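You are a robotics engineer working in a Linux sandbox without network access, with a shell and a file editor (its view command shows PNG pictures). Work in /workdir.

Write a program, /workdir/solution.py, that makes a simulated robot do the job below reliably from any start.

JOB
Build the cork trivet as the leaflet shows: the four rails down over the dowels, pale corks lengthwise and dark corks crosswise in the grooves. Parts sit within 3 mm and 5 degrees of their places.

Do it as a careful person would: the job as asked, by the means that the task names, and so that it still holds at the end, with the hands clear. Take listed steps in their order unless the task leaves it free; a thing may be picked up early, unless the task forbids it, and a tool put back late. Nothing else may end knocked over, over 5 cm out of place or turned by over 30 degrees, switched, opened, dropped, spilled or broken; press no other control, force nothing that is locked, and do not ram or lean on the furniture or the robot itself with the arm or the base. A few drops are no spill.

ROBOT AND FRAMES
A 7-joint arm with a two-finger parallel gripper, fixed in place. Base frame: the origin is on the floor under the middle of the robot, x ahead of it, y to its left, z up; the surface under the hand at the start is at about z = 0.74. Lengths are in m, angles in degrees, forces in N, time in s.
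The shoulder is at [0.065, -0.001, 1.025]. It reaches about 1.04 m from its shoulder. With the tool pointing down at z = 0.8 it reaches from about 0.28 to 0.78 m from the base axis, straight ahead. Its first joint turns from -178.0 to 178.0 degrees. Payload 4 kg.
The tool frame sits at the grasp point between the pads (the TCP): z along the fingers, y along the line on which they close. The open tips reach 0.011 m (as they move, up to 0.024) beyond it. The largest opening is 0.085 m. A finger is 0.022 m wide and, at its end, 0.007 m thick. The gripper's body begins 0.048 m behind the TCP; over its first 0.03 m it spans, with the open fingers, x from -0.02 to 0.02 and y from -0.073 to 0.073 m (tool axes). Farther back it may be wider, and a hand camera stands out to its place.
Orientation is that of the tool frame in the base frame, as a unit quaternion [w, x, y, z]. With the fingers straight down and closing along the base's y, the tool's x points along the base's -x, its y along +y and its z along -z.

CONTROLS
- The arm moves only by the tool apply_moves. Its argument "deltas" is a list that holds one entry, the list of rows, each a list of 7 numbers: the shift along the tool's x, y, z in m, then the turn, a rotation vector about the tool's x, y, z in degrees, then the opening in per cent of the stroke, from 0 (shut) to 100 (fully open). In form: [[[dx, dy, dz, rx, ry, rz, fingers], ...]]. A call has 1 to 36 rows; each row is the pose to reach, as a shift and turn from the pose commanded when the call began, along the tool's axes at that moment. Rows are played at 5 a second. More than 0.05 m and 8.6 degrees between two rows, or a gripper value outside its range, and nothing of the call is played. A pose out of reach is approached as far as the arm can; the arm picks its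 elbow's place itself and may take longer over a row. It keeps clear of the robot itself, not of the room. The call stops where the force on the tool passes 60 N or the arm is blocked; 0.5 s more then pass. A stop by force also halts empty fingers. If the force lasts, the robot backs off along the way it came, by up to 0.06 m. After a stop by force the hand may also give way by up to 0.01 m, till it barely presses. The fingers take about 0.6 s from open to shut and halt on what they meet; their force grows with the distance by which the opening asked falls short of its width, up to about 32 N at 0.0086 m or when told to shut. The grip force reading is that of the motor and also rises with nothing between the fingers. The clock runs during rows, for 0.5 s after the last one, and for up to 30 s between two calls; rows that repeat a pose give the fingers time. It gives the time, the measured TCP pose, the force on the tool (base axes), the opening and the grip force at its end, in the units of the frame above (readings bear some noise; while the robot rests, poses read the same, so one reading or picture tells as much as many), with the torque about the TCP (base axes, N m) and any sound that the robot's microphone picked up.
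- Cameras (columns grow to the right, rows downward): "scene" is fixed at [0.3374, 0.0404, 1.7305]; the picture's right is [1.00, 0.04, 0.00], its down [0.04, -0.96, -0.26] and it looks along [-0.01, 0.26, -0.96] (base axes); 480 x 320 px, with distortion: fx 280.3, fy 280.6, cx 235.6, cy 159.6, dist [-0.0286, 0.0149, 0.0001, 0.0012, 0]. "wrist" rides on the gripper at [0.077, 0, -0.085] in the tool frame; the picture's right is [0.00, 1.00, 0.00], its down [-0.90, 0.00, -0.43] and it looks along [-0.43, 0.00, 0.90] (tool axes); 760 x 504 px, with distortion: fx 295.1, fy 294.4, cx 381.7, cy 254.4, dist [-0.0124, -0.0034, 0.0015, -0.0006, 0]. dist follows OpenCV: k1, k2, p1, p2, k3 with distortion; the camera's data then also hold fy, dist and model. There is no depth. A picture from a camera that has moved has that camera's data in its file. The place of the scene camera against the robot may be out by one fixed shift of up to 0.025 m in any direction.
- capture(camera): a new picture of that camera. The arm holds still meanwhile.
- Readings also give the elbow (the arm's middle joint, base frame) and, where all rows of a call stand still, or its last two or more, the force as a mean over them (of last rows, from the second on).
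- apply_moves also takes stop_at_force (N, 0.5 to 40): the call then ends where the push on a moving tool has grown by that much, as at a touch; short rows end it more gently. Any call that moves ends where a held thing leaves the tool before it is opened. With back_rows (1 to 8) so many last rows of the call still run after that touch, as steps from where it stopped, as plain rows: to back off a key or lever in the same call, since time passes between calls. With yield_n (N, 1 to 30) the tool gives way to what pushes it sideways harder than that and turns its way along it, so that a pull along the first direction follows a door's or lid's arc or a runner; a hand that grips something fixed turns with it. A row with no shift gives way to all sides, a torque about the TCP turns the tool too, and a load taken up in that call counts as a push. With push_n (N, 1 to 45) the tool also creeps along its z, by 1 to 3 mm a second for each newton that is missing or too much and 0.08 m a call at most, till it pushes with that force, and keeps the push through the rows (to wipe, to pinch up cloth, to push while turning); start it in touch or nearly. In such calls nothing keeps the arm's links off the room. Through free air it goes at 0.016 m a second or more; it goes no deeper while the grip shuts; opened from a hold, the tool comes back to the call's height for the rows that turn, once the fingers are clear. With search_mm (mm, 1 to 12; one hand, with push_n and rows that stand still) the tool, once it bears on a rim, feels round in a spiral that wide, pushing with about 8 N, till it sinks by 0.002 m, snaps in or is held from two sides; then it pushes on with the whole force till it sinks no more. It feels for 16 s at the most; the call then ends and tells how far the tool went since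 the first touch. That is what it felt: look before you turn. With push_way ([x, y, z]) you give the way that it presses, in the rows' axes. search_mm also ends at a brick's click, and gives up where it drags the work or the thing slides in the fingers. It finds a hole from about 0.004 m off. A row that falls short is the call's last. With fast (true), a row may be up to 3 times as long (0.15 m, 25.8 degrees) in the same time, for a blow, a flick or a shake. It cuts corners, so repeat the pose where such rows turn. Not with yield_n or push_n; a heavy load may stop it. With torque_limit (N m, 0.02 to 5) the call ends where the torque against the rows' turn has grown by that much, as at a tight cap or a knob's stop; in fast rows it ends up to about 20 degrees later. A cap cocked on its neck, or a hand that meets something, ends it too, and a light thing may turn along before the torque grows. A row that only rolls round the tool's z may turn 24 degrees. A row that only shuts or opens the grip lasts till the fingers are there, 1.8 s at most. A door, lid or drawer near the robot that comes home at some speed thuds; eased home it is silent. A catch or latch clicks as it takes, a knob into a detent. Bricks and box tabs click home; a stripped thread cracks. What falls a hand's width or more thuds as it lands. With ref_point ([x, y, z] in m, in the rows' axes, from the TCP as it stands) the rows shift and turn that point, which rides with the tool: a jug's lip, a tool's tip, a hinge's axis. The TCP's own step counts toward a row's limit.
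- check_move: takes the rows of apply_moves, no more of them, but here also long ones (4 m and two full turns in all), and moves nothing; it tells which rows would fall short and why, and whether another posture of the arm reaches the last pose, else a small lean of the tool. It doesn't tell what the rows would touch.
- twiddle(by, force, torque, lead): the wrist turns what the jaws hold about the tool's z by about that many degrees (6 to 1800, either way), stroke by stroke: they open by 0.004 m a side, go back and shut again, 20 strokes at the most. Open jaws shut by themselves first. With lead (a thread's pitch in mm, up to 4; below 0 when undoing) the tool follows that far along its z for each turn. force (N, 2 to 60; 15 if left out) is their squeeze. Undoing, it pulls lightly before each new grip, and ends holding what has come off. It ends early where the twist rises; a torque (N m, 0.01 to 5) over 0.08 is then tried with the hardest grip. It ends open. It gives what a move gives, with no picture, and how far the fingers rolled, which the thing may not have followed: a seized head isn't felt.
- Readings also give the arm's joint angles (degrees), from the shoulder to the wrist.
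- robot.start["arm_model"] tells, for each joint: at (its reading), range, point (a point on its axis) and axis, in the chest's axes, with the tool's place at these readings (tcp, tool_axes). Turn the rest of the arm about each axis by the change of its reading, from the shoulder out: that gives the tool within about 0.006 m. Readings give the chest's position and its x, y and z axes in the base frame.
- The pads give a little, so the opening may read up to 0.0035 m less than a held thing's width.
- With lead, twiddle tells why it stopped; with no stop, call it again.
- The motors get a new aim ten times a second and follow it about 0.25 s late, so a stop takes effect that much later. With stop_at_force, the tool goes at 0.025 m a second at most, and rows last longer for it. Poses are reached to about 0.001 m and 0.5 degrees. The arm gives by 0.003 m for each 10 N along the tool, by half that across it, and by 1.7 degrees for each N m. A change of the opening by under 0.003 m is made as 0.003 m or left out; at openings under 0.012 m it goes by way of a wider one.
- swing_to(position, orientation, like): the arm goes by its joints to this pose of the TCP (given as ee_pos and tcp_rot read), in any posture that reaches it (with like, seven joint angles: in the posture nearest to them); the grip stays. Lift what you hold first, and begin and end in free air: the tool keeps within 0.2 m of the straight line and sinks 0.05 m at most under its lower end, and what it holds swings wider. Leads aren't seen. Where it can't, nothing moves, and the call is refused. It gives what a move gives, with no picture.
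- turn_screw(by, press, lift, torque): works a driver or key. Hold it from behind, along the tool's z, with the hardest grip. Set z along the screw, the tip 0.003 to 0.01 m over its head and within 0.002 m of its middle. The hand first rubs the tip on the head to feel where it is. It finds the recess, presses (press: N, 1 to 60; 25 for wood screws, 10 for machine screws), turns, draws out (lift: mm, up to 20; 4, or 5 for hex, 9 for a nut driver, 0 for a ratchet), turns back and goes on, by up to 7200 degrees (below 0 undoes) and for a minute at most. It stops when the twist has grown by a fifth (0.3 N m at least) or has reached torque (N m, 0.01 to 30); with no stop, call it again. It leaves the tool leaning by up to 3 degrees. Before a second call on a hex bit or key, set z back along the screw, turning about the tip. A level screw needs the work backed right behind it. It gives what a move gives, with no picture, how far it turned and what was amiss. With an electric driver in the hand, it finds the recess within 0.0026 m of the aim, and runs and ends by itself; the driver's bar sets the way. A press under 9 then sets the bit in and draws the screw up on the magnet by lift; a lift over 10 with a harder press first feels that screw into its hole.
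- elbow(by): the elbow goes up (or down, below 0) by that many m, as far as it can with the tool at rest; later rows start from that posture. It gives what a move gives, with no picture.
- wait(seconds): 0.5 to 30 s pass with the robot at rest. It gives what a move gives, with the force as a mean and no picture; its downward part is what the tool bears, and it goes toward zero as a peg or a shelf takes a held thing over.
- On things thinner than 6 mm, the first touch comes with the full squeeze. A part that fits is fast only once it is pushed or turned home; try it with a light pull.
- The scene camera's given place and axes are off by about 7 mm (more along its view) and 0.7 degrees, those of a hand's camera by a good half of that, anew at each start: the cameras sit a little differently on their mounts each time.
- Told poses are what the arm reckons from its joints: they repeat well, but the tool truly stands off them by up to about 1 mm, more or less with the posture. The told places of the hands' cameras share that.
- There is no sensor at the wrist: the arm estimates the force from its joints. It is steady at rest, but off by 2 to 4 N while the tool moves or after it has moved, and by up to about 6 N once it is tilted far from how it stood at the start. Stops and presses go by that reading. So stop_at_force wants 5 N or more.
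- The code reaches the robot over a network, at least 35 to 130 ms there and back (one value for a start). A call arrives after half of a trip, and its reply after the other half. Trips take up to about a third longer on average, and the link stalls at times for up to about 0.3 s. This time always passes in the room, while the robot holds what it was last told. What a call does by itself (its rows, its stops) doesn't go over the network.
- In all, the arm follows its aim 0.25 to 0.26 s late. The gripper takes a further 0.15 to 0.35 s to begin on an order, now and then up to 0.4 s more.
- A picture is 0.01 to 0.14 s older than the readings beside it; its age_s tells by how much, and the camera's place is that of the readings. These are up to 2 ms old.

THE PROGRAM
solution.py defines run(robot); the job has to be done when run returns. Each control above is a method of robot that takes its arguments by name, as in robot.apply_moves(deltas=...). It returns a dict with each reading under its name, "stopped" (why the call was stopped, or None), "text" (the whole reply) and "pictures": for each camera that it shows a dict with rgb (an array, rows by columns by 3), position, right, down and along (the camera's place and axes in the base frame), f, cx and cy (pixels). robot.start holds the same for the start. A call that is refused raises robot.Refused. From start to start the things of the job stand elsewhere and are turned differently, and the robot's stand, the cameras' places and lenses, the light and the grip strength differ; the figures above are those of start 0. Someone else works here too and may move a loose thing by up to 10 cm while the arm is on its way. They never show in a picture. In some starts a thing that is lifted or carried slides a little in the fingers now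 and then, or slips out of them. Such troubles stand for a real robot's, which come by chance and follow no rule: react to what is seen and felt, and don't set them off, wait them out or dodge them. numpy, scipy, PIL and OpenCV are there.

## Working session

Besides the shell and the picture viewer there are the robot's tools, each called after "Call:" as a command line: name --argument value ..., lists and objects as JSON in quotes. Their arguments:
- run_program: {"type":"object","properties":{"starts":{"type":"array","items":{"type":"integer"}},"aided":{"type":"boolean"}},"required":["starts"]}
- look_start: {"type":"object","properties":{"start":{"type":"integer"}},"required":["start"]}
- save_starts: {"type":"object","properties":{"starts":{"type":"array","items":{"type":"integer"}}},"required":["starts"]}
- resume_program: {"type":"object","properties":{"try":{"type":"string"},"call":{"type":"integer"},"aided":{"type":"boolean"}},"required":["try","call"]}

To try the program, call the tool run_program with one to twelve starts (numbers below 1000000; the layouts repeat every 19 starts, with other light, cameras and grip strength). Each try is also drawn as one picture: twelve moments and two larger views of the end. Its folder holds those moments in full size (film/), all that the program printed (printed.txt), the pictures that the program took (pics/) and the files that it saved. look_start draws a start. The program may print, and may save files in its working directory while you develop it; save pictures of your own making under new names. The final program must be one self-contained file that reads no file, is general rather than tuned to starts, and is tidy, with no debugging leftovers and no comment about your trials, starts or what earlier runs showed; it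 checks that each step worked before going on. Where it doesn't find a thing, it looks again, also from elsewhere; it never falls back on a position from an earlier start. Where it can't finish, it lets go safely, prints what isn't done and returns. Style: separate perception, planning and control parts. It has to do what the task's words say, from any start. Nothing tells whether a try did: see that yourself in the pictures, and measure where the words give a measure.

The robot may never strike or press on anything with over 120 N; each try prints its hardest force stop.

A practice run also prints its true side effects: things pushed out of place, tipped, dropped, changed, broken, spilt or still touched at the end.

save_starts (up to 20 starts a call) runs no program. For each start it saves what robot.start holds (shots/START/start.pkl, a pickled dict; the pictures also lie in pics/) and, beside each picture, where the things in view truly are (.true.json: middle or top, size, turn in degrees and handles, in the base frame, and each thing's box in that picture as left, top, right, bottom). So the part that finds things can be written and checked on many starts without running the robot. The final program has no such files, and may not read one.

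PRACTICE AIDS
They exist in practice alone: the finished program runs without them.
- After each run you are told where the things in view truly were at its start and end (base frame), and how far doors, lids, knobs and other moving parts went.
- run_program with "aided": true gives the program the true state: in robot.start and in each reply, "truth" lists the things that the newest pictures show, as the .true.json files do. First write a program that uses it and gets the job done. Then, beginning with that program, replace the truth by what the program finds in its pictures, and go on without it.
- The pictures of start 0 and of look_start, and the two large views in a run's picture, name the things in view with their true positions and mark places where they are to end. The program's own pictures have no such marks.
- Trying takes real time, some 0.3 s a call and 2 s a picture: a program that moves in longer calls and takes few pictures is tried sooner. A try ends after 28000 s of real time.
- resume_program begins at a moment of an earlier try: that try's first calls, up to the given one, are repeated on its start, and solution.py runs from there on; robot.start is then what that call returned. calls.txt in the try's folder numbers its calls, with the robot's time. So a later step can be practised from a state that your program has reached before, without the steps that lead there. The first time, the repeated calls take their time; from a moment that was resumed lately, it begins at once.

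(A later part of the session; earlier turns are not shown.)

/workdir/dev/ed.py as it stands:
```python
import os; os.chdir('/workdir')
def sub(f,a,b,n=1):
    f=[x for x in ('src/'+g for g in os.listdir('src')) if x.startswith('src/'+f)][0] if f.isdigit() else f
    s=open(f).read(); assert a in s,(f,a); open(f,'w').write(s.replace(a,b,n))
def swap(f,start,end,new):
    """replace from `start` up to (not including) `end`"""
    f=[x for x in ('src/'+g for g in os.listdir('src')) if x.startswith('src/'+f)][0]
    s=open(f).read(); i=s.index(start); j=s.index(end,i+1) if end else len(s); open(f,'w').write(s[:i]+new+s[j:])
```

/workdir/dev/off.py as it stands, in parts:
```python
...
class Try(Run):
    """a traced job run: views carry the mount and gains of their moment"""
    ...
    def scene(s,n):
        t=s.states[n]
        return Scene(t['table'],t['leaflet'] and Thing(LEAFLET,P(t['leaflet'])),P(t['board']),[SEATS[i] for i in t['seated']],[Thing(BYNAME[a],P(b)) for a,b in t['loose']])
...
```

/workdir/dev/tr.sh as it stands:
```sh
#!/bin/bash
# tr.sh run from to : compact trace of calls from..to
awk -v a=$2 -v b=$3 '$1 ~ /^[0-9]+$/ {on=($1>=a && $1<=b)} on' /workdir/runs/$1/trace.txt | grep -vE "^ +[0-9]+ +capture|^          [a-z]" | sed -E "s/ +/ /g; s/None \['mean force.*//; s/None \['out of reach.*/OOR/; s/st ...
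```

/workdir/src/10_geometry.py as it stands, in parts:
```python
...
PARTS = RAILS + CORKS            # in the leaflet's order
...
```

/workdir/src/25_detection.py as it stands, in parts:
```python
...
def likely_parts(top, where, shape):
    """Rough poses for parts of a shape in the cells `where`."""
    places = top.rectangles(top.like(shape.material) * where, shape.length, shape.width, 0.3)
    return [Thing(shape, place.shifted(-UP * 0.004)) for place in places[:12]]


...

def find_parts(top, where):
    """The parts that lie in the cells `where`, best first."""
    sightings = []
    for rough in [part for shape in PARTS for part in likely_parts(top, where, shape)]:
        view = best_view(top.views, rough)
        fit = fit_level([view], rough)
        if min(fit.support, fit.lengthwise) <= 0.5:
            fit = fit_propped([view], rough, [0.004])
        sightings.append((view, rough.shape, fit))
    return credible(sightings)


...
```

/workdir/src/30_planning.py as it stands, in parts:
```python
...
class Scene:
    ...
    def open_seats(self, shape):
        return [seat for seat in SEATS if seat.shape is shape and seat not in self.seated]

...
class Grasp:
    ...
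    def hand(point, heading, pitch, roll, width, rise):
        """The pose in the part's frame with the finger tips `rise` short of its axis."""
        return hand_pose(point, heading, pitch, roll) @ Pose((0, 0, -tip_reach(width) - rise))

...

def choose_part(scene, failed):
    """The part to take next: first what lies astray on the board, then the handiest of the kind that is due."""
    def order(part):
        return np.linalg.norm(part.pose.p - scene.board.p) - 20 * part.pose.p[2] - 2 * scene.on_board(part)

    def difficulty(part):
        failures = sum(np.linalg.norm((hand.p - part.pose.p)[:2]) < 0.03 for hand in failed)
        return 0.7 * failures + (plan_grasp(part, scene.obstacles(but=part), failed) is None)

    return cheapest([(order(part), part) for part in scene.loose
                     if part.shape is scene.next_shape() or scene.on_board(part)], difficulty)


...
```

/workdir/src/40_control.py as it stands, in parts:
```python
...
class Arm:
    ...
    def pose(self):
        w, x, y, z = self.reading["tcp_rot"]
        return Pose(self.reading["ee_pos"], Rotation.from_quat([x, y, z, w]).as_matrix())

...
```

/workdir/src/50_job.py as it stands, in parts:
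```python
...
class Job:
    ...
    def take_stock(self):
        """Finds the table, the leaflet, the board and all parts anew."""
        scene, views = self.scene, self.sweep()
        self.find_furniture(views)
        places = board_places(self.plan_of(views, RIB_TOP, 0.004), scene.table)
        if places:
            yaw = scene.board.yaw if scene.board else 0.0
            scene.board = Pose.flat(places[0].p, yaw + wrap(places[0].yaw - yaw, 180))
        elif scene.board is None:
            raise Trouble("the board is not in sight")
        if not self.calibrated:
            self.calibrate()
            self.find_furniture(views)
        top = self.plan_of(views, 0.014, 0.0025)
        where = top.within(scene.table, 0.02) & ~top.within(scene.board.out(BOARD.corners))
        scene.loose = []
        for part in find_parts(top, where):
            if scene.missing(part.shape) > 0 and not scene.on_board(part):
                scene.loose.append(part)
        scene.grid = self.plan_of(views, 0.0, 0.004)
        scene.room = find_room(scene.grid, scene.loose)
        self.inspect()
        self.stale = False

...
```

View /workdir/v/a.png

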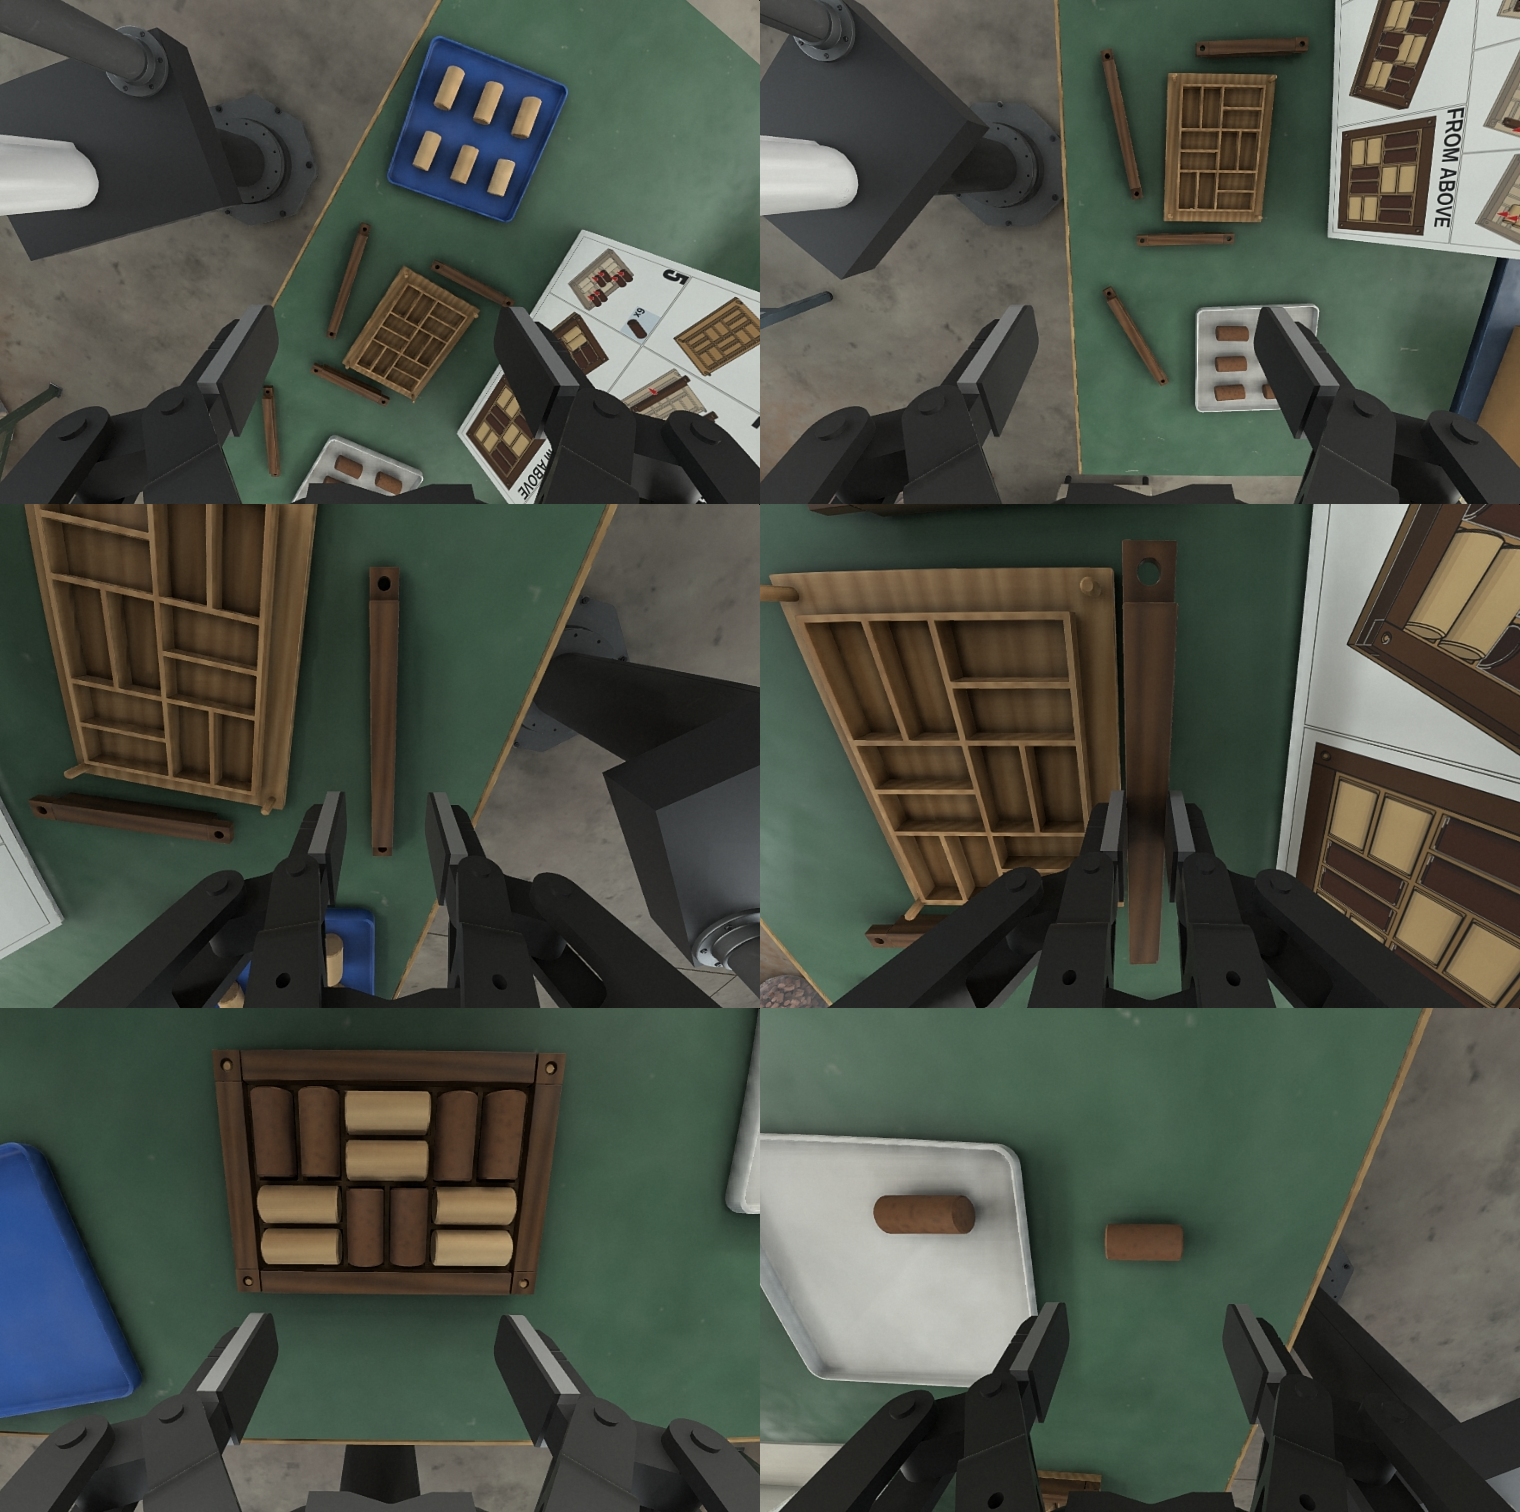

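```bash
cd /workdir && cat > /tmp/e.py <<'E'
exec(open('/workdir/dev/ed.py').read())
sub('25','''def find_parts(top, where):
    """The parts that lie in the cells `where`, best first."""
    sightings = []
    for rough in [part for shape in PARTS for part in likely_parts(top, where, shape)]:''','''def find_parts(top, where, shapes):
    """The parts of these shapes that lie in the cells `where`, best first."""
    sightings = []
    for rough in [part for shape in shapes for part in likely_parts(top, where, shape)]:''')
sub('30','''def choose_part(scene, failed):''','''def failures_at(part, failed):
    return sum(np.linalg.norm((hand.p - part.pose.p)[:2]) < 0.03 for hand in failed)


def choose_part(scene, failed):''')
sub('30','''        failures = sum(np.linalg.norm((hand.p - part.pose.p)[:2]) < 0.03 for hand in failed)
        return 0.7 * failures + (plan_grasp''','''        return 0.7 * failures_at(part, failed) + (plan_grasp''')
sub('50','''        for part in find_parts(top, where):
''','''        found = find_parts(top, where, [shape for shape in PARTS if scene.open_seats(shape)])
        for part in sorted(found, key=lambda part: failures_at(part, self.failed_grasps) // 2):
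''')
E
python /tmp/e.py; dev/tr.sh 031_start133 76 96 | grep -vE "> (settle|plan_of)"| cut -c1-130; dev/tr.sh 031_start133 112 119 | grep -v fit_part | cut -c1-150; python - <<'E'
exec(open('/workdir/dev/off.py').read())
R=Try('031_start133')
for n in range(80,91):
    r=R.log[n][2]; print(n,[(t['centre'],t['yaw'],t.get('tilt'),t['foot_top_z']) for t in r.get('truth',[]) if t['name']=='short frame rail'])
E
```

```text
 76 mv 5 t=131 [0.4241,0.2996,0.8534] j [32,35,-12,97,9,48,-2] g 0.034 F [-0.7,1.3,1.6]
 76 > sight_part
 77 fit_level 1.00/0.96 short rail [0.4281,0.3034,0.7478] 45 up[0.0,-0.0,1.0] 
 77 > pick
 77 plan_grasp ([0.4242,0.2993,0.7728],'lean',[-0.0,-0.0,0.0],'tw 6',0.034,True_,float64(0.0)) 
 78 mv 3 t=132 [0.424,0.2993,0.8022] j [32,40,-10,100,10,41,-3] g 0.034 F [-1.0,-0.2,1.5]
 79 mv 8 t=134 [0.4239,0.2988,0.7733] j [33,43,-10,101,11,37,-4] g 0.034 F [-0.5,0.8,1.4]
 79 feel left 0.0005 
 80 mv 1 t=136 [0.424,0.2988,0.7734] j [32,43,-10,101,11,37,-3] g 0.016 F [-1.0,0.1,-0.5] 
 81 fit_part short rail 0.98/0.93 [-0.45,-0.43,-0.58,0.01,-0.06,-0.02] 
 81 fit_held ('short rail',[-0.45,-0.43,-0.58,0.01,-0.06,-0.02]) 
 82 mv 3 t=137 [0.4244,0.2994,0.8036] j [32,40,-11,100,10,42,-3] g 0.016 F [-0.8,0.5,-1.1]
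 82 > assemble
 82 > insert
 83 mv 17 t=141 [0.2598,0.4939,0.8075] j [63,45,-9,86,9,50,-30] g 0.016 F [-0.5,1.2,0.7]
 84 fit_part short rail 0.96/0.93 [0.11,-0.09,-0.83,0.0,-0.38,-0.1] 
 84 fit_held ('short rail',[0.11,-0.09,-0.83,0.0,-0.38,-0.1]) 
 84 fit_board 0.93/0.93 [-0.27,-0.32,-0.69,0.04,-0.07,0.12] 
 85 mv 2 t=142 [0.2766,0.4793,0.8087] j [60,45,-9,88,9,49,-27] g 0.016 F [-0.2,0.9,-1.2]
 86 mv 6 t=144 [0.277,0.4792,0.7921] j [60,46,-9,88,9,47,-27] g 0.016 F [1.9,-0.1,0.5] TOUCH6
 86 feel left 0.0083 
 87 mv 3 t=145 [0.2769,0.479,0.818] j [60,44,-10,87,8,51,-27] g 0.016 F [-0.1,-0.2,-0.8]
 87 > insert
 88 mv 4 t=147 [0.2603,0.4942,0.809] j [63,45,-9,86,9,50,-30] g 0.016 F [-0.2,-0.4,1.5]
 89 fit_part short rail 0.49/0.54 [-0.47,0.19,-0.25,-0.0,0.45,0.0] 
 89 fit_part short rail 0.95/0.96 [-0.47,-0.11,-1.16,-0.02,6.4,-0.05] 
 89 fit_part short rail 0.61/0.71 [-1.05,0.23,-7.6,-0.02,7.28,-0.41] 
 89 fit_part short rail 0.95/0.96 [-0.28,-0.11,-1.34,-0.01,-1.46,-0.05] 
 89 fit_part short rail 0.37/0.61 [-1.29,-0.03,-4.72,0.01,12.99,0.11] 
 89 fit_part short rail 0.85/0.94 [-1.07,-0.53,3.08,0.0,-4.72,0.36] 
 89 fit_part short rail 0.63/0.39 [0.58,0.15,-3.8,-0.02,2.27,-0.4] 
 89 fit_part short rail 0.62/0.43 [-0.1,0.15,-3.61,-0.04,9.97,-0.42] 
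 89 fit_part short rail 0.82/0.24 [0.62,-0.11,-0.3,0.0,-0.96,-0.06] 
 89 fit_part short rail 0.33/0.41 [0.8,0.94,1.4,-0.02,1.51,0.12] 
 89 fit_part short rail 0.83/0.20 [0.27,-0.1,-0.55,0.01,-8.67,-0.07] 
 89 fit_part short rail 0.67/0.21 [-1.44,-0.12,-2.48,0.0,6.5,-0.04] 
 89 fit_part short rail 0.60/0.32 [-1.95,-0.01,-4.0,-0.01,11.24,-0.22] 
 89 fit_part short rail 0.60/0.36 [-1.35,-0.44,0.86,0.01,3.4,0.37] 
 89 fit_part short rail 0.26/0.07 [0.19,0.04,-3.92,0.0,3.51,0.45] 
 89 fit_part short rail 0.59/0.39 [-1.23,-0.42,0.25,-0.01,-4.05,0.39] 
 89 fit_held ('short rail',[-0.47,-0.11,-1.16,-0.02,6.4,-0.05]) 
 89 !! insert the short rail is not seen square in the fingers
 89 !! assemble the short rail is not seen square in the fingers
 90 mv 2 t=148 [0.2611,0.4948,0.8213] j [62,44,-9,85,8,52,-30] g 0.016 F [-0.1,0.4,-2.2]
 90 > set_down
 90 plan_rest ([0.2177,0.5522,0.7743],'lean',[6.0,-2.0,0.0],'tw 1') 
 91 mv 9 t=151 [0.2176,0.552,0.8037] j [65,47,-16,84,17,44,-12] g 0.016 F [0.7,0.3,-0.1]
 92 mv 8 t=153 [0.2178,0.5519,0.7741] j [65,50,-15,85,17,41,-12] g 0.016 F [-0.4,1.6,0.8]
 92 feel left -0.0002 
 93 mv 1 t=154 [0.2178,0.552,0.7742] j [65,50,-15,85,17,41,-12] g 0.0228 F [-0.5,1.7,1.0] 
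 94 mv 4 t=155 [0.2168,0.5495,0.8039] j [65,47,-16,85,17,44,-11] g 0.0228 F [-0.8,1.6,-1.5]
 94 > take_stock
 94 > sweep
 95 mv 18 t=159 [0.1174,0.5604,1.1012] j [63,45,-50,40,22,103,84] g 0.0853 F [1.1,0.5,-1.4]
 112 mv 7 t=201 [0.3046,0.5795,0.8542] j [58,55,-22,58,19,70,-15] g 0.0337 F [-1.0,0.7,0.9]
 112 > sight_part
 113 fit_level 1.00/0.96 short rail [0.3073,0.5858,0.7473] 62 up[0.0,-0.0,1.0] 
 113 > settle
 113 > pick
 113 plan_grasp ([0.3047,0.5808,0.7723],'lean',[0.0,-0.0,0.0],'tw -5',0.034,True_,float64(0.0)) 
 114 mv 3 t=204 [0.3031,0.5808,0.8008] j [58,59,-20,60,19,64,-16] g 0.0337 F [-0.4,1.3,1.3]
 115 mv 7 t=206 [0.3052,0.5809,0.7726] j [58,61,-20,61,20,61,-16] g 0.0337 F [0.2,1.1,2.0]
 115 feel left 0.0003 
 116 mv 1 t=207 [0.3052,0.5809,0.7729] j [58,61,-20,61,20,61,-16] g 0.016 F [-0.1,0.5,2.3] 
 117 fit_held ('short rail',[-0.03,-0.81,-0.23,0.02,-0.04,-0.04]) 
 118 mv 3 t=208 [0.3056,0.5813,0.8028] j [58,58,-20,60,19,64,-16] g 0.0 F [-0.3,0.9,-0.9] stopped in row 3: the held thing left the tool; the commande
 118 !! pick the short rail slipped out of the fingers
 118 !! fetch the short rail slipped out of the fingers
 119 mv 2 t=209 [0.3054,0.5813,0.8209] j [58,57,-20,59,19,66,-15] g 0.0 F [0.1,-0.2,-0.9]
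 119 > take_stock
 119 > sweep
80 [([0.307, 0.585, 0.748], 62.0, 0, [0.74, 0.756])]
81 [([0.307, 0.585, 0.748], 62.0, 0, [0.74, 0.756])]
82 [([0.307, 0.585, 0.748], 62.0, 0, [0.74, 0.756])]
83 [([0.307, 0.585, 0.748], 62.0, 0, [0.74, 0.756])]
84 [([0.307, 0.585, 0.748], 62.0, 0, [0.74, 0.756])]
85 [([0.307, 0.585, 0.748], 62.0, 0, [0.74, 0.756])]
86 [([0.307, 0.585, 0.748], 62.0, 0, [0.74, 0.756])]
87 [([0.307, 0.585, 0.748], 62.0, 0, [0.74, 0.756])]
88 [([0.307, 0.585, 0.748], 62.0, 0, [0.74, 0.756])]
89 [([0.307, 0.585, 0.748], 62.0, 0, [0.74, 0.756])]
90 [([0.307, 0.585, 0.748], 62.0, 0, [0.74, 0.756])]
```

```bash
cd /workdir && ls && wc -l src/* && cat src/00_head.py src/10_geometry.py src/20_perception.py
```

```text
build.sh
dev
pics
runs
shots
solution.py
src
start0
v
   16 src/00_head.py
  347 src/10_geometry.py
  264 src/20_perception.py
  293 src/25_detection.py
  351 src/30_planning.py
  122 src/40_control.py
  366 src/50_job.py
 1759 total
"""Builds the cork trivet in the leaflet's order: long rails, short rails, pale corks, dark corks.

Parts: geometry (frames and the shapes of the kit), perception (model fits in the hand camera's
pictures), planning (reach, clearance, grasps), control (arm moves) and the job itself.
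Lengths are in metres, angles in degrees.
"""
import contextlib
import functools
import itertools
import math
from dataclasses import dataclass, field

import cv2
import numpy as np
from scipy.spatial.transform import Rotation


# ======================================================================================
# Geometry
# ======================================================================================

UP = np.array([0.0, 0.0, 1.0])
TABLE_Z = 0.74
SHOULDER = np.array([0.06, 0.0, 1.025])

PITCH = 0.0554                   # of the squares that hold two grooves each
RIB = 0.003
PLATE_HALF = (0.1014, 0.0737)
PLATE_EDGE, PLATE_TOP, RIB_TOP, DOWEL_TOP = 0.0065, 0.008, 0.0185, 0.024
RAIL_SIDE = 0.016
HOLE_RADIUS = 0.0035
CORK_RADIUS, CORK_LENGTH, CORK_CHAMFER = 0.012, 0.049, 0.0004


def unit(v):
    return v / np.maximum(np.linalg.norm(v, axis=-1, keepdims=True), 1e-12)


def wrap(angle, period=360.0):
    return (angle + period / 2) % period - period / 2


def bearing(v):
    return math.degrees(math.atan2(v[1], v[0]))


def direction(angle):
    return np.array([math.cos(math.radians(angle)), math.sin(math.radians(angle)), 0.0])


def turn(rotvec):
    return Rotation.from_rotvec(np.radians(rotvec)).as_matrix()


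class Pose:
    """A rigid frame: p is its origin, the columns of R are its axes."""

    def __init__(self, p=(0, 0, 0), R=None):
        self.p = np.array(p, float)
        self.R = np.eye(3) if R is None else np.array(R, float)

    @staticmethod
    def flat(p, yaw):
        return Pose(p, turn((0, 0, yaw)))

    def __matmul__(self, other):
        return Pose(self.R @ other.p + self.p, self.R @ other.R)

    def inverse(self):
        return Pose(-self.R.T @ self.p, self.R.T)

    def out(self, points):
        return np.asarray(points) @ self.R.T + self.p

    def into(self, points):
        return (np.asarray(points) - self.p) @ self.R

    def shifted(self, by):
        return Pose(self.p + by, self.R)

    def nudged(self, step):
        """Moved along (m) and about (degrees) its own axes."""
        return self @ Pose(step[:3], turn(step[3:]))

    def step_to(self, other):
        local = self.inverse() @ other
        return np.r_[local.p, Rotation.from_matrix(local.R).as_rotvec(degrees=True)]

    @property
    def yaw(self):
        return bearing(self.R[:, 0])


@dataclass
class Edges:
    """Points on edges, the way that each edge runs, and the way off the surface it bounds."""
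    points: np.ndarray
    along: np.ndarray
    off: np.ndarray

    def __getitem__(self, keep):
        return Edges(self.points[keep], self.along[keep], self.off[keep])

    def __len__(self):
        return len(self.points)

    def beside(self, eye, by):
        """Points just off the surface, as the edges are seen from `eye`."""
        aside = unit(np.cross(self.points - eye, self.along))
        return self.points + by * aside * np.sign((aside * self.off).sum(1))[:, None]

    @staticmethod
    def line(a, b, off, spacing=0.004, inset=0.002):
        a, b = np.array(a, float), np.array(b, float)
        length = np.linalg.norm(b - a)
        along = (b - a) / length
        at = np.linspace(inset, length - inset, max(2, int(length / spacing)))
        return Edges(a + at[:, None] * along, np.tile(along, (len(at), 1)),
                     np.tile(np.array(off, float), (len(at), 1)))

    @staticmethod
    def join(parts):
        return Edges(*(np.concatenate([getattr(e, name) for e in parts])
                       for name in ("points", "along", "off")))


class Box:
    def __init__(self, low, high):
        self.low, self.high = np.minimum(low, high), np.maximum(low, high)
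        self.corners = np.array(list(itertools.product(*zip(self.low, self.high))))

    def distance(self, points):
        beyond = np.maximum(self.low - points, points - self.high)
        return np.linalg.norm(np.maximum(beyond, 0), axis=-1) + np.minimum(beyond.max(-1), 0)

    def entry(self, eye, rays):
        """How far along each ray it is met; infinite for a miss."""
        rays = np.where(np.abs(rays) < 1e-9, 1e-9, rays)
        a, b = (self.low - eye) / rays, (self.high - eye) / rays
        near, far = np.minimum(a, b).max(-1), np.maximum(a, b).min(-1)
        return np.where((near < far) & (far > 0), near, np.inf)

    def skin(self, spacing):
        """Points all over its surface."""
        grid = np.stack(np.meshgrid(*(np.linspace(a, b, 1 + math.ceil((b - a) / spacing))
                                      for a, b in zip(self.low, self.high))), -1).reshape(-1, 3)
        return grid[self.distance(grid) > -1e-6]

    def outline(self, eye):
        parts, ends = [], (self.low, self.high)
        for k, side_i, side_j in itertools.product(range(3), (0, 1), (0, 1)):
            i, j = (k + 1) % 3, (k + 2) % 3
            a, b, off = self.low.copy(), self.high.copy(), np.zeros(3)
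            a[i] = b[i] = ends[side_i][i]
            a[j] = b[j] = ends[side_j][j]
            off[i], off[j] = 2 * side_i - 1, 2 * side_j - 1
            facing = (eye - a) * off > 0
            if facing[i] != facing[j]:
                short = b[k] - a[k] < 0.02
                parts.append(Edges.line(a, b, unit(off), 0.002 if short else 0.004))
        return Edges.join(parts)


class Cylinder:
    """Centred on the origin, with its axis along x."""

    def __init__(self, radius, length):
        self.radius, self.half = radius, length / 2
        angles = np.linspace(0, 2 * np.pi, 36, endpoint=False)
        self.spokes = np.c_[0 * angles, np.cos(angles), np.sin(angles)]
        self.corners = np.concatenate(
            [self.spokes * radius + (end, 0, 0) for end in (-self.half, self.half)])

    def distance(self, points):
        beyond = np.stack([np.abs(points[..., 0]) - self.half,
                           np.linalg.norm(points[..., 1:], axis=-1) - self.radius], -1)
        return np.linalg.norm(np.maximum(beyond, 0), axis=-1) + np.minimum(beyond.max(-1), 0)

    def skin(self, spacing):
        stations = np.linspace(-self.half, self.half, 1 + math.ceil(2 * self.half / spacing))
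        return np.concatenate([self.spokes[::3] * self.radius + (x, 0, 0) for x in stations])

    def entry(self, eye, rays):
        rays = np.where(np.abs(rays) < 1e-9, 1e-9, rays)
        a, b = (rays[..., 1:] ** 2).sum(-1), rays[..., 1:] @ eye[1:]
        square = b * b - a * (eye[1:] @ eye[1:] - self.radius ** 2)
        root = np.sqrt(np.maximum(square, 0))
        cap_a, cap_b = (-self.half - eye[0]) / rays[..., 0], (self.half - eye[0]) / rays[..., 0]
        near = np.maximum((-b - root) / a, np.minimum(cap_a, cap_b))
        far = np.minimum((-b + root) / a, np.maximum(cap_a, cap_b))
        return np.where((square > 0) & (near < far) & (far > 0), near, np.inf)

    def outline(self, eye):
        parts, axis = [], np.array([1.0, 0, 0])
        graze = math.acos(min(1.0, self.radius / max(np.linalg.norm(eye[1:]), 1e-9)))
        for angle in math.atan2(eye[2], eye[1]) + np.array([-graze, graze]):
            spoke = np.array([0, math.cos(angle), math.sin(angle)])
            parts.append(Edges.line(spoke * self.radius - axis * self.half,
                                    spoke * self.radius + axis * self.half, spoke, 0.002, 0.003))
        for end in (-1, 1):
            rim = self.spokes * self.radius + end * self.half * axis
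            lit = ((eye - rim) * self.spokes).sum(1)
            keep = ((lit > 0) != (end * eye[0] > self.half)) & (np.abs(lit) > 0.3 * np.abs(lit).max())
            parts.append(Edges(rim, np.cross(axis, self.spokes), unit(self.spokes + end * axis))[keep])
        return Edges.join(parts)


class Shape:
    """A kind of thing, made of boxes and cylinders in its own frame (x along it, z up)."""

    def __init__(self, name, material, solids):
        self.name, self.material, self.solids = name, material, solids
        self.corners = np.concatenate([solid.corners for solid in solids])
        self.skin = np.concatenate([solid.skin(0.008) for solid in solids])
        self.length, self.width = np.ptp(self.corners[:, :2], axis=0)

    def distance(self, points):
        return np.min([solid.distance(points) for solid in self.solids], axis=0)

    def entry(self, eye, rays):
        return np.min([solid.entry(eye, rays) for solid in self.solids], axis=0)

    def depth(self, R):
        """How far it reaches below its middle when it is turned by R."""
        return -(self.corners @ R[2]).min()

    def outline(self, eye):
        edges = Edges.join([solid.outline(eye) for solid in self.solids])
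        if len(self.solids) == 1:
            return edges
        return edges[np.isinf(self.entry(eye, edges.beside(eye, 0.0004) - eye))]


def rail_shape(name, half_length, tab_side):
    """A square bar with half-lapped ends; tab_side is -1 for low tabs and 1 for high ones."""
    h = RAIL_SIDE / 2
    body = half_length - RAIL_SIDE
    shape = Shape(name, "rail", [Box((-half_length, -h, 0), (half_length, h, tab_side * h)),
                                 Box((-body, -h, 0), (body, h, -tab_side * h))])
    shape.tab_side, shape.hole_x = tab_side, half_length - h
    return shape


LONG_RAIL = rail_shape("long rail", PLATE_HALF[0], -1)
SHORT_RAIL = rail_shape("short rail", PLATE_HALF[1], 1)
PALE_CORK = Shape("pale cork", "pale", [Cylinder(CORK_RADIUS, CORK_LENGTH - 2 * CORK_CHAMFER)])
DARK_CORK = Shape("dark cork", "dark", [Cylinder(CORK_RADIUS, CORK_LENGTH - 2 * CORK_CHAMFER)])
RAILS, CORKS = (LONG_RAIL, SHORT_RAIL), (PALE_CORK, DARK_CORK)
PARTS = RAILS + CORKS            # in the leaflet's order

WALL_HALF = (1.5 * PITCH + RIB / 2, PITCH + RIB / 2)
BOARD = Shape("board", "board", [
    Box((-PLATE_HALF[0], -PLATE_HALF[1], 0), (*PLATE_HALF, PLATE_EDGE)),
    Box((-WALL_HALF[0], -WALL_HALF[1], PLATE_EDGE), (*WALL_HALF, RIB_TOP))])
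DOWELS = Shape("dowels", "board", [
    Box((x - 0.003, y - 0.003, 0), (x + 0.003, y + 0.003, DOWEL_TOP))
    for x in (-LONG_RAIL.hole_x, LONG_RAIL.hole_x) for y in (-SHORT_RAIL.hole_x, SHORT_RAIL.hole_x)])

LEAFLET_WIDTH, LEAFLET_LEAN = 0.42, 20.0
LEAFLET = Shape("leaflet", "paper", [       # x along its foot, z up its face, with a margin all round
    Box((-LEAFLET_WIDTH / 2 - 0.015, -0.008, -0.01), (LEAFLET_WIDTH / 2 + 0.015, 0.12, 0.295))])


@dataclass(eq=False)
class Thing:
    shape: Shape
    pose: Pose

    def distance(self, points):
        return self.shape.distance(self.pose.into(points))

    def entry(self, eye, rays):
        return self.shape.entry(self.pose.into(eye), rays @ self.pose.R)

    @property
    def skin(self):
        return self.pose.out(self.shape.skin)

    def is_on_table(self):
        return self.pose.p[2] < TABLE_Z + self.shape.width / 2 + 0.003

    def on_axis(self, stations):
        return self.pose.out(np.asarray(stations)[:, None] * (1, 0, 0))

    def holes(self):
        """The points on a rail's axis at its two holes."""
        return self.on_axis((-self.shape.hole_x, self.shape.hole_x))

    def is_explained(self, others, eye):
        """Whether much of it lies in other parts or, seen from `eye`, right along them: then it is none of its own."""
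        core = self.on_axis(np.linspace(-0.5, 0.5, 11) * self.shape.length)
        covered = np.zeros(len(core), bool)
        for other in others:
            covered |= other.distance(core) < 0.003
            if abs(self.pose.R[:, 0] @ other.pose.R[:, 0]) > 0.97:
                seen = other.pose.into(eye + (core - eye) * (other.pose.p[2] - eye[2]) / (core - eye)[:, 2:])
                covered |= (np.abs(seen[:, :2]) < (other.shape.length / 2, other.shape.width / 3)).all(1)
        return covered.mean() > 0.4

    def lies_in(self, place):
        """Whether it is the right part for a place, within 5 degrees of it and, seen from above, within 3 mm."""
        there = place.pose.inverse() @ self.pose
        right_way_up = self.shape in CORKS or there.R[2, 2] > 0.9
        return (self.shape is place.shape and right_way_up and np.linalg.norm(there.p[:2]) < 0.003
                and abs(there.R[0, 0]) > math.cos(math.radians(5)))


def trivet_seats():
    """The place of each part in the board's frame, in the leaflet's order."""
    rail_z = PLATE_TOP + RAIL_SIDE / 2
    seats = [Thing(LONG_RAIL, Pose((0, side * SHORT_RAIL.hole_x, rail_z))) for side in (-1, 1)]
    seats += [Thing(SHORT_RAIL, Pose.flat((side * LONG_RAIL.hole_x, 0, rail_z), 90)) for side in (-1, 1)]
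    for shape, parity, yaw in ((PALE_CORK, 0, 0), (DARK_CORK, 1, 90)):
        for i, j, side in itertools.product(range(3), range(2), (-1, 1)):
            if (i + j) % 2 == parity:
                square = Pose.flat(((i - 1) * PITCH, (j - 0.5) * PITCH, PLATE_TOP + CORK_RADIUS), yaw)
                seats.append(Thing(shape, square @ Pose((0, side * PITCH / 4, 0))))
    return seats


SEATS = trivet_seats()
GROOVES = [seat for seat in SEATS if seat.shape in CORKS]
GROOVE_HALF = ((PITCH - RIB) / 2, (PITCH / 2 - RIB) / 2)


def rib_edges():
    """The rims of the twelve grooves, where the light rib tops end."""
    parts, (a, b) = [], GROOVE_HALF
    for groove, side in itertools.product(GROOVES, (-1, 1)):
        rim = Pose((*groove.pose.p[:2], RIB_TOP), groove.pose.R)
        parts.append(Edges.line(*rim.out([(-a, side * b, 0), (a, side * b, 0)]), -side * rim.R[:, 1], 0.007, 0.005))
        parts.append(Edges.line(*rim.out([(side * a, -b, 0), (side * a, b, 0)]), -side * rim.R[:, 0], 0.007, 0.004))
    return Edges.join(parts)


RIB_EDGES = rib_edges()

CAMERA_AT = np.array([0.077, 0.0, -0.085])      # in the tool frame
SIGHT_SLANT = 11.5               # from the tool's z to the middle of the view that the fingers leave free
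MAX_OPENING = 0.085
PAD_HALF, PAD_THICK = 0.011, 0.007


def tip_reach(opening):
    """How far the finger tips stand beyond the TCP: they swing out as they close."""
    return 0.024 - 0.057 * (1 - math.sqrt(1 - ((opening / 2 - 0.006) / 0.057) ** 2))


def finger_boxes(opening):
    """Pads and links of both fingers, in the tool frame."""
    tip, y = tip_reach(opening), opening / 2
    return [box for side in (-1, 1) for box in (
        Box((-PAD_HALF, side * y, tip - 0.038), (PAD_HALF, side * (y + PAD_THICK), tip)),
        Box((-0.008, side * y, tip - 0.05), (0.008, side * (y + 0.013), tip - 0.014)),
        Box((-0.014, side * (y + 0.004), tip - 0.06), (0.014, side * (y + 0.032), tip - 0.036)),
        Box((-0.02, side * min(y + 0.004, 0.012), -0.08), (0.02, side * (0.058 + 0.35 * y), tip - 0.05)))]


PALM = Box((-0.02, -0.045, -0.08), (0.02, 0.045, -0.048))
HAND_BOXES = [PALM,
              Box((-0.06, -0.045, -0.15), (0.045, 0.045, -0.08)),
              Box((0.055, -0.02, -0.125), (0.11, 0.02, -0.072)),
              Box((-0.047, -0.05, -0.31), (0.085, 0.05, -0.13))]


# ======================================================================================
# Perception
# ======================================================================================

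TABLE_TINT = (-0.28, 0.20)       # ln(R/G) and ln(G/B) of the green table under neutral light


def ramp(value, zero, one):
    return np.clip((value - zero) / (one - zero), 0, 1)


def likeness(material, rgb):
    """How much balanced colours look like a material, from 0 to 1."""
    log = np.log(np.maximum(rgb, 0) + 4)
    red, yellow, light = log[..., 0] - log[..., 1], log[..., 1] - log[..., 2], rgb[..., 1]
    hue = red - yellow
    if material == "table":
        return ramp(red, -0.08, -0.16) * ramp(yellow, 0.0, 0.08)
    if material == "paper":
        return ramp(np.abs(red) + np.abs(yellow), 0.2, 0.12) * ramp(light, 110, 140)
    if material == "pale":
        burnt = 0.13 * ramp(light, 145, 180)     # highlights lose their red at the top of the picture's range
        return ramp(red + burnt, 0.01, 0.09) * ramp(yellow, 0.1, 0.18) * ramp(hue, -0.02, -0.08) * ramp(light, 45, 125)
    wood = ramp(red, 0.03, 0.12) * ramp(yellow, 0.02, 0.1)
    if material == "wood":
        return wood
    if material == "board":
        return wood * ramp(hue, -0.05, -0.11)
    return wood * ramp(hue, -0.13, -0.06) * ramp(light, 160, 130)


class View:
    """A picture of the hand camera, with its colours balanced on the green table."""

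    def __init__(self, picture, tool, opening, mount, gains=None):
        self.picture, self.tool, self.opening = picture, tool, opening
        u, _, vt = np.linalg.svd(np.stack([picture[k] for k in ("right", "down", "along")], 1))
        self.told = Pose(picture["position"], u @ vt)
        self.camera = self.told @ mount
        raw = np.asarray(picture["rgb"], np.float32)
        self.gains = self.balance(raw) if gains is None else gains
        self.rgb = cv2.GaussianBlur(raw * self.gains, (0, 0), 0.7)
        self.soft = cv2.GaussianBlur(self.rgb, (0, 0), 1.1)
        self.height, self.width = raw.shape[:2]
        self.clear = self.hand_free()

    def amended(self, mount, gains):
        """The same picture, with other knowledge of the camera."""
        return View(self.picture, self.tool, self.opening, mount, gains)

    @staticmethod
    def balance(raw):
        soft = cv2.GaussianBlur(raw, (0, 0), 2)
        green = soft[(soft[..., 1] > 1.15 * soft[..., 0]) & (soft[..., 1] > 1.05 * soft[..., 2])]
        if len(green) < 5000:
            return np.ones(3, np.float32)
        wanted = 105 * np.exp([TABLE_TINT[0], 0, -TABLE_TINT[1]])
        return ((wanted - 4) / np.median(green, axis=0)).astype(np.float32)

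    def hand_free(self):
        """1 where the hand does not hide the scene."""
        mask = np.ones((self.height, self.width), np.uint8)
        for box in finger_boxes(self.opening) + [PALM]:
            pixels = self.project(self.tool.out(box.corners))
            cv2.fillConvexPoly(mask, cv2.convexHull(np.clip(pixels, -5000, 5000).astype(np.int32)), 0)
        return cv2.erode(mask, np.ones((7, 7), np.uint8), borderValue=0).astype(np.float32)

    def project(self, points, camera=None):
        local = (camera or self.camera).into(points)
        depth = np.maximum(local[..., 2], 1e-3)
        x, y = local[..., 0] / depth, local[..., 1] / depth
        k1, k2, p1, p2, k3 = self.picture["dist"]
        r2 = np.minimum(x * x + y * y, 4.0)
        radial = 1 + r2 * (k1 + r2 * (k2 + r2 * k3))
        far = x * x + y * y > 4.0
        xd = np.where(far, x, x * radial + 2 * p1 * x * y + p2 * (r2 + 2 * x * x))
        yd = np.where(far, y, y * radial + p1 * (r2 + 2 * y * y) + 2 * p2 * x * y)
        return np.stack([self.picture["f"] * xd + self.picture["cx"],
                         self.picture["fy"] * yd + self.picture["cy"]], -1)

    @staticmethod
    def sample(image, pixels):
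        """Bilinear samples at an array (rows, columns, 2) of pixel positions."""
        return cv2.remap(image, np.clip(pixels, -1e4, 1e4).astype(np.float32), None, cv2.INTER_LINEAR,
                         borderMode=cv2.BORDER_CONSTANT)

    def sees(self, points, others=()):
        """Which points lie in the picture, hidden neither by the hand nor by other things."""
        seen = self.sample(self.clear, self.project(points)[None])[0] > 0.99
        for other in others:
            seen &= other.entry(self.camera.p, points - self.camera.p) > 0.995
        return seen


@dataclass
class Matches:
    """Model points paired with picture edges: pixels on these edges and their normals."""
    view: View
    points: np.ndarray
    pixels: np.ndarray
    normals: np.ndarray
    lengthwise: np.ndarray      # for each edge point sought: whether it runs along the model's x
    found: np.ndarray           # and whether it was paired

    def misses(self, pose, camera=None):
        return ((self.view.project(pose.out(self.points), camera) - self.pixels) * self.normals).sum(1)


def match_edges(view, pose, edges, material, reach, others=()):
    """Looks across each visible edge, `reach` metres either way, for the place where the material ends."""
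    if len(edges):
        end_on = np.abs((unit(edges.points - pose.into(view.camera.p)) * edges.along).sum(1)) > 0.9
        edges = edges[view.sees(pose.out(edges.points), others) & ~end_on]
    if len(edges) == 0:
        return Matches(view, edges.points, *np.zeros((2, 0, 2)), *np.zeros((2, 0), bool))
    pixels = view.project(pose.out(edges.points))
    along = unit(view.project(pose.out(edges.points + 1e-4 * edges.along)) - pixels)
    normals = along[:, ::-1] * (1, -1)
    outward = view.project(pose.out(edges.points + 1e-4 * edges.off)) - pixels
    normals *= np.where((normals * outward).sum(1) < 0, -1, 1)[:, None]
    span = max(2.0, reach * view.picture["f"] / np.linalg.norm(pose.out(edges.points.mean(0)) - view.camera.p))
    count = int(2 * span) + 8
    offsets = np.arange(-count, count + 1) * 0.5
    grid = pixels[:, None] + offsets[None, :, None] * normals[:, None]
    profile = np.mean([view.sample(view.rgb, grid + k * along[:, None]) for k in (-2, -1, 0, 1, 2)], axis=0)

    def band(values, first, last):
        """Means over a stretch of the profile, given in half pixels from each candidate place."""
        return np.mean([values[:, 8 + k:values.shape[1] - 8 + k] for k in range(first, last + 1)], axis=0)

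    change = band(profile, -2, -1) - band(profile, 1, 2)
    if material == "rib":
        strength = change[..., 0] + change[..., 1]
        score = ramp(strength, 0, 60) ** 0.5 * likeness("board", band(profile, -4, -2))
    else:
        contrast = np.stack([change.mean(-1), 1.5 * (change[..., 0] - change[..., 1]), change[..., 1] - change[..., 2]], -1)
        strength = np.linalg.norm(contrast, axis=-1)
        inside, outside = band(profile, -7, -3), band(profile, 3, 7)
        score = likeness(material, inside) * (1.0 - 0.75 * likeness(material, outside)) * ramp(strength, 1, 16) ** 0.7
    offsets = offsets[8:-8]
    peak = (strength >= np.roll(strength, 1, 1)) & (strength >= np.roll(strength, -1, 1))
    peak[:, [0, -1]] = False
    score = score * peak * (view.sample(view.clear, grid)[:, 8:-8] > 0.99)
    best = np.clip((score * np.exp(-0.35 * (offsets / span) ** 2)).argmax(1), 1, len(offsets) - 2)
    rows = np.arange(len(best))
    before, at, after = (strength[rows, best + k] for k in (-1, 0, 1))
    shift = offsets[best] + 0.25 * np.clip((before - after) / np.minimum(before - 2 * at + after, -1e-6), -2, 2)
    found = score[rows, best] > 0.15
    return Matches(view, edges.points[found], (pixels + shift[:, None] * normals)[found], normals[found],
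                   np.abs(edges.along[:, 0]) > 0.7, found)


def solve(misses, sigmas, scale, start=None, rounds=4):
    """Robust Gauss-Newton over parameters whose prior is zero with the given sigmas."""
    sigmas = np.asarray(sigmas, float)
    x = np.zeros(len(sigmas)) if start is None else start / sigmas
    probes = np.diag(np.minimum(1e-3, 1e-5 / sigmas))
    for _ in range(rounds):
        r = misses(x * sigmas)
        J = np.stack([(misses((x + probe) * sigmas) - r) / probe.sum() for probe in probes], 1)
        weighted = J.T / (scale ** 2 + r ** 2) * 0.25
        x = x - np.linalg.solve(weighted @ J + np.eye(len(x)), weighted @ r + x)
    return x * sigmas


class Fit:
    """A pose with the shares of its visible edges, lengthwise and crosswise, that the pictures confirm."""

    def __init__(self, pose, matches):
        self.pose, self.matches = pose, matches
        sought = np.concatenate([m.lengthwise for m in matches])
        confirmed = np.concatenate([m.lengthwise[m.found][np.abs(m.misses(pose)) < 1.0] for m in matches])
        self.lengthwise, self.crosswise = ((confirmed == way).sum() / max(8, (sought == way).sum())
                                           for way in (True, False))
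        if len(sought) >= 20 and not sought.any():      # seen end on
            self.lengthwise = self.crosswise
        self.support = math.sqrt(self.lengthwise * self.crosswise)


def fit_edges(find_matches, guess, sigmas, reach, prior=None):
    """Moves a guessed pose, by ever narrower searches, till its edges lie on those in the pictures."""
    prior, pose = prior or guess, guess
    reaches = [max(reach * 0.6 ** k, 0.001) for k in range(12) if k < 2 or reach * 0.6 ** (k - 2) > 0.001]
    for reach in reaches:
        matches = find_matches(pose, reach)
        if sum(len(m.points) for m in matches) < 12:
            break
        pose = prior.nudged(solve(lambda step: np.concatenate([m.misses(prior.nudged(step)) for m in matches]),
                                  sigmas, max(0.5, reach * 300), prior.step_to(pose)))
    return Fit(pose, matches)


def part_edges(shape, eye):
    """A part's outline as seen from a point in its frame; for a rail, the rims of holes near enough to see too."""
    parts = [shape.outline(eye)]
    if shape in RAILS:
        angles = np.linspace(0, 2 * np.pi, 12, endpoint=False)
        spokes = np.c_[np.cos(angles), np.sin(angles), 0 * angles]
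        faces = sorted((0, shape.tab_side * RAIL_SIDE / 2))
        for end in (-1, 1):
            middle = np.array([end * shape.hole_x, 0, faces[int(eye[2] > 0)]])
            distance = np.linalg.norm(eye - middle)
            if abs(eye[2]) > distance ** 2 / 0.3:
                rim = middle + spokes * HOLE_RADIUS
                parts.append(Edges(rim, np.cross(UP, spokes), -spokes)[shape.entry(eye, rim - eye) > 0.999])
    return Edges.join(parts)


def fit_part(views, shape, guess, sigmas, reach, others=(), prior=None):
    def find_matches(pose, reach):
        return [match_edges(view, pose, part_edges(shape, pose.into(view.camera.p)), shape.material, reach, others)
                for view in views]
    return fit_edges(find_matches, guess, sigmas, reach, prior)


def board_edges(eye, seated):
    """The edges of the trivet as built so far, seen from a point in its frame, with the material that each bounds."""
    def outline(body):
        edges = body.shape.outline(body.pose.into(eye))
        return Edges(body.pose.out(edges.points), edges.along @ body.pose.R.T, edges.off @ body.pose.R.T)

    bodies = [Thing(BOARD, Pose())] + [seat for seat in seated if seat.shape in RAILS]
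    corks = [seat for seat in seated if seat.shape in CORKS]
    frame = Edges.join([outline(body) for body in bodies])
    rays = frame.beside(eye, 0.0005) - eye
    groups = [("wood", frame[np.isinf(np.min([body.entry(eye, rays) for body in bodies], axis=0))])]
    unshaded = np.all([seat.distance(RIB_EDGES.points) > 0.006 for seat in seated], axis=0)
    groups.append(("rib", RIB_EDGES[unshaded] if seated else RIB_EDGES))
    for cork in corks:
        edges = outline(cork)
        groups.append((cork.shape.material, edges[np.abs(edges.along @ cork.pose.R[:, 0]) > 0.9][::3]))
    return groups


def fit_board(view, guess, sigmas, reach, seated=(), others=()):
    """Fits the trivet: by its outline first, then by the ribs and corks too, which look much alike."""
    groups = board_edges(guess.into(view.camera.p), seated)
    hiding = [Thing(seat.shape, guess @ seat.pose) for seat in seated] + list(others)
    groups = [(material, edges[view.sees(guess.out(edges.points), hiding)]) for material, edges in groups if len(edges)]

    def find_matches(pose, reach):
        return [match_edges(view, pose, edges, material, reach) for material, edges in groups
                if material == "wood" or reach <= RIB]
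    return fit_edges(find_matches, guess, sigmas, reach)


def calibrate(fits, board):
    """From fits in views from all round: the camera's place on its mount, the board's pose, the worst miss."""
    matches = [m for fit in fits for m in fit.matches]
    level, newest = Pose.flat((*board.p[:2], TABLE_Z), board.yaw), matches[-1].view

    def misses(x):
        mounted, pose = Pose().nudged(x[:6]), level.nudged(x[6:])
        return np.concatenate([m.misses(pose, m.view.told @ mounted) for m in matches])

    sigmas = [0.01, 0.01, 0.02] + [1.0] * 3 + [0.05, 0.05, 0.0005, 1e-3, 1e-3, 10.0]
    x = np.r_[newest.told.step_to(newest.camera), np.zeros(6)]
    for scale in (5.0, 2.0, 0.7):
        x = solve(misses, sigmas, scale, x, 5)
    mount, board = Pose().nudged(x[:6]), level.nudged(x[6:])
    return mount, board, max(
        np.median(np.abs(np.concatenate([m.misses(board, m.view.told @ mount) for m in fit.matches]))) for fit in fits)
```

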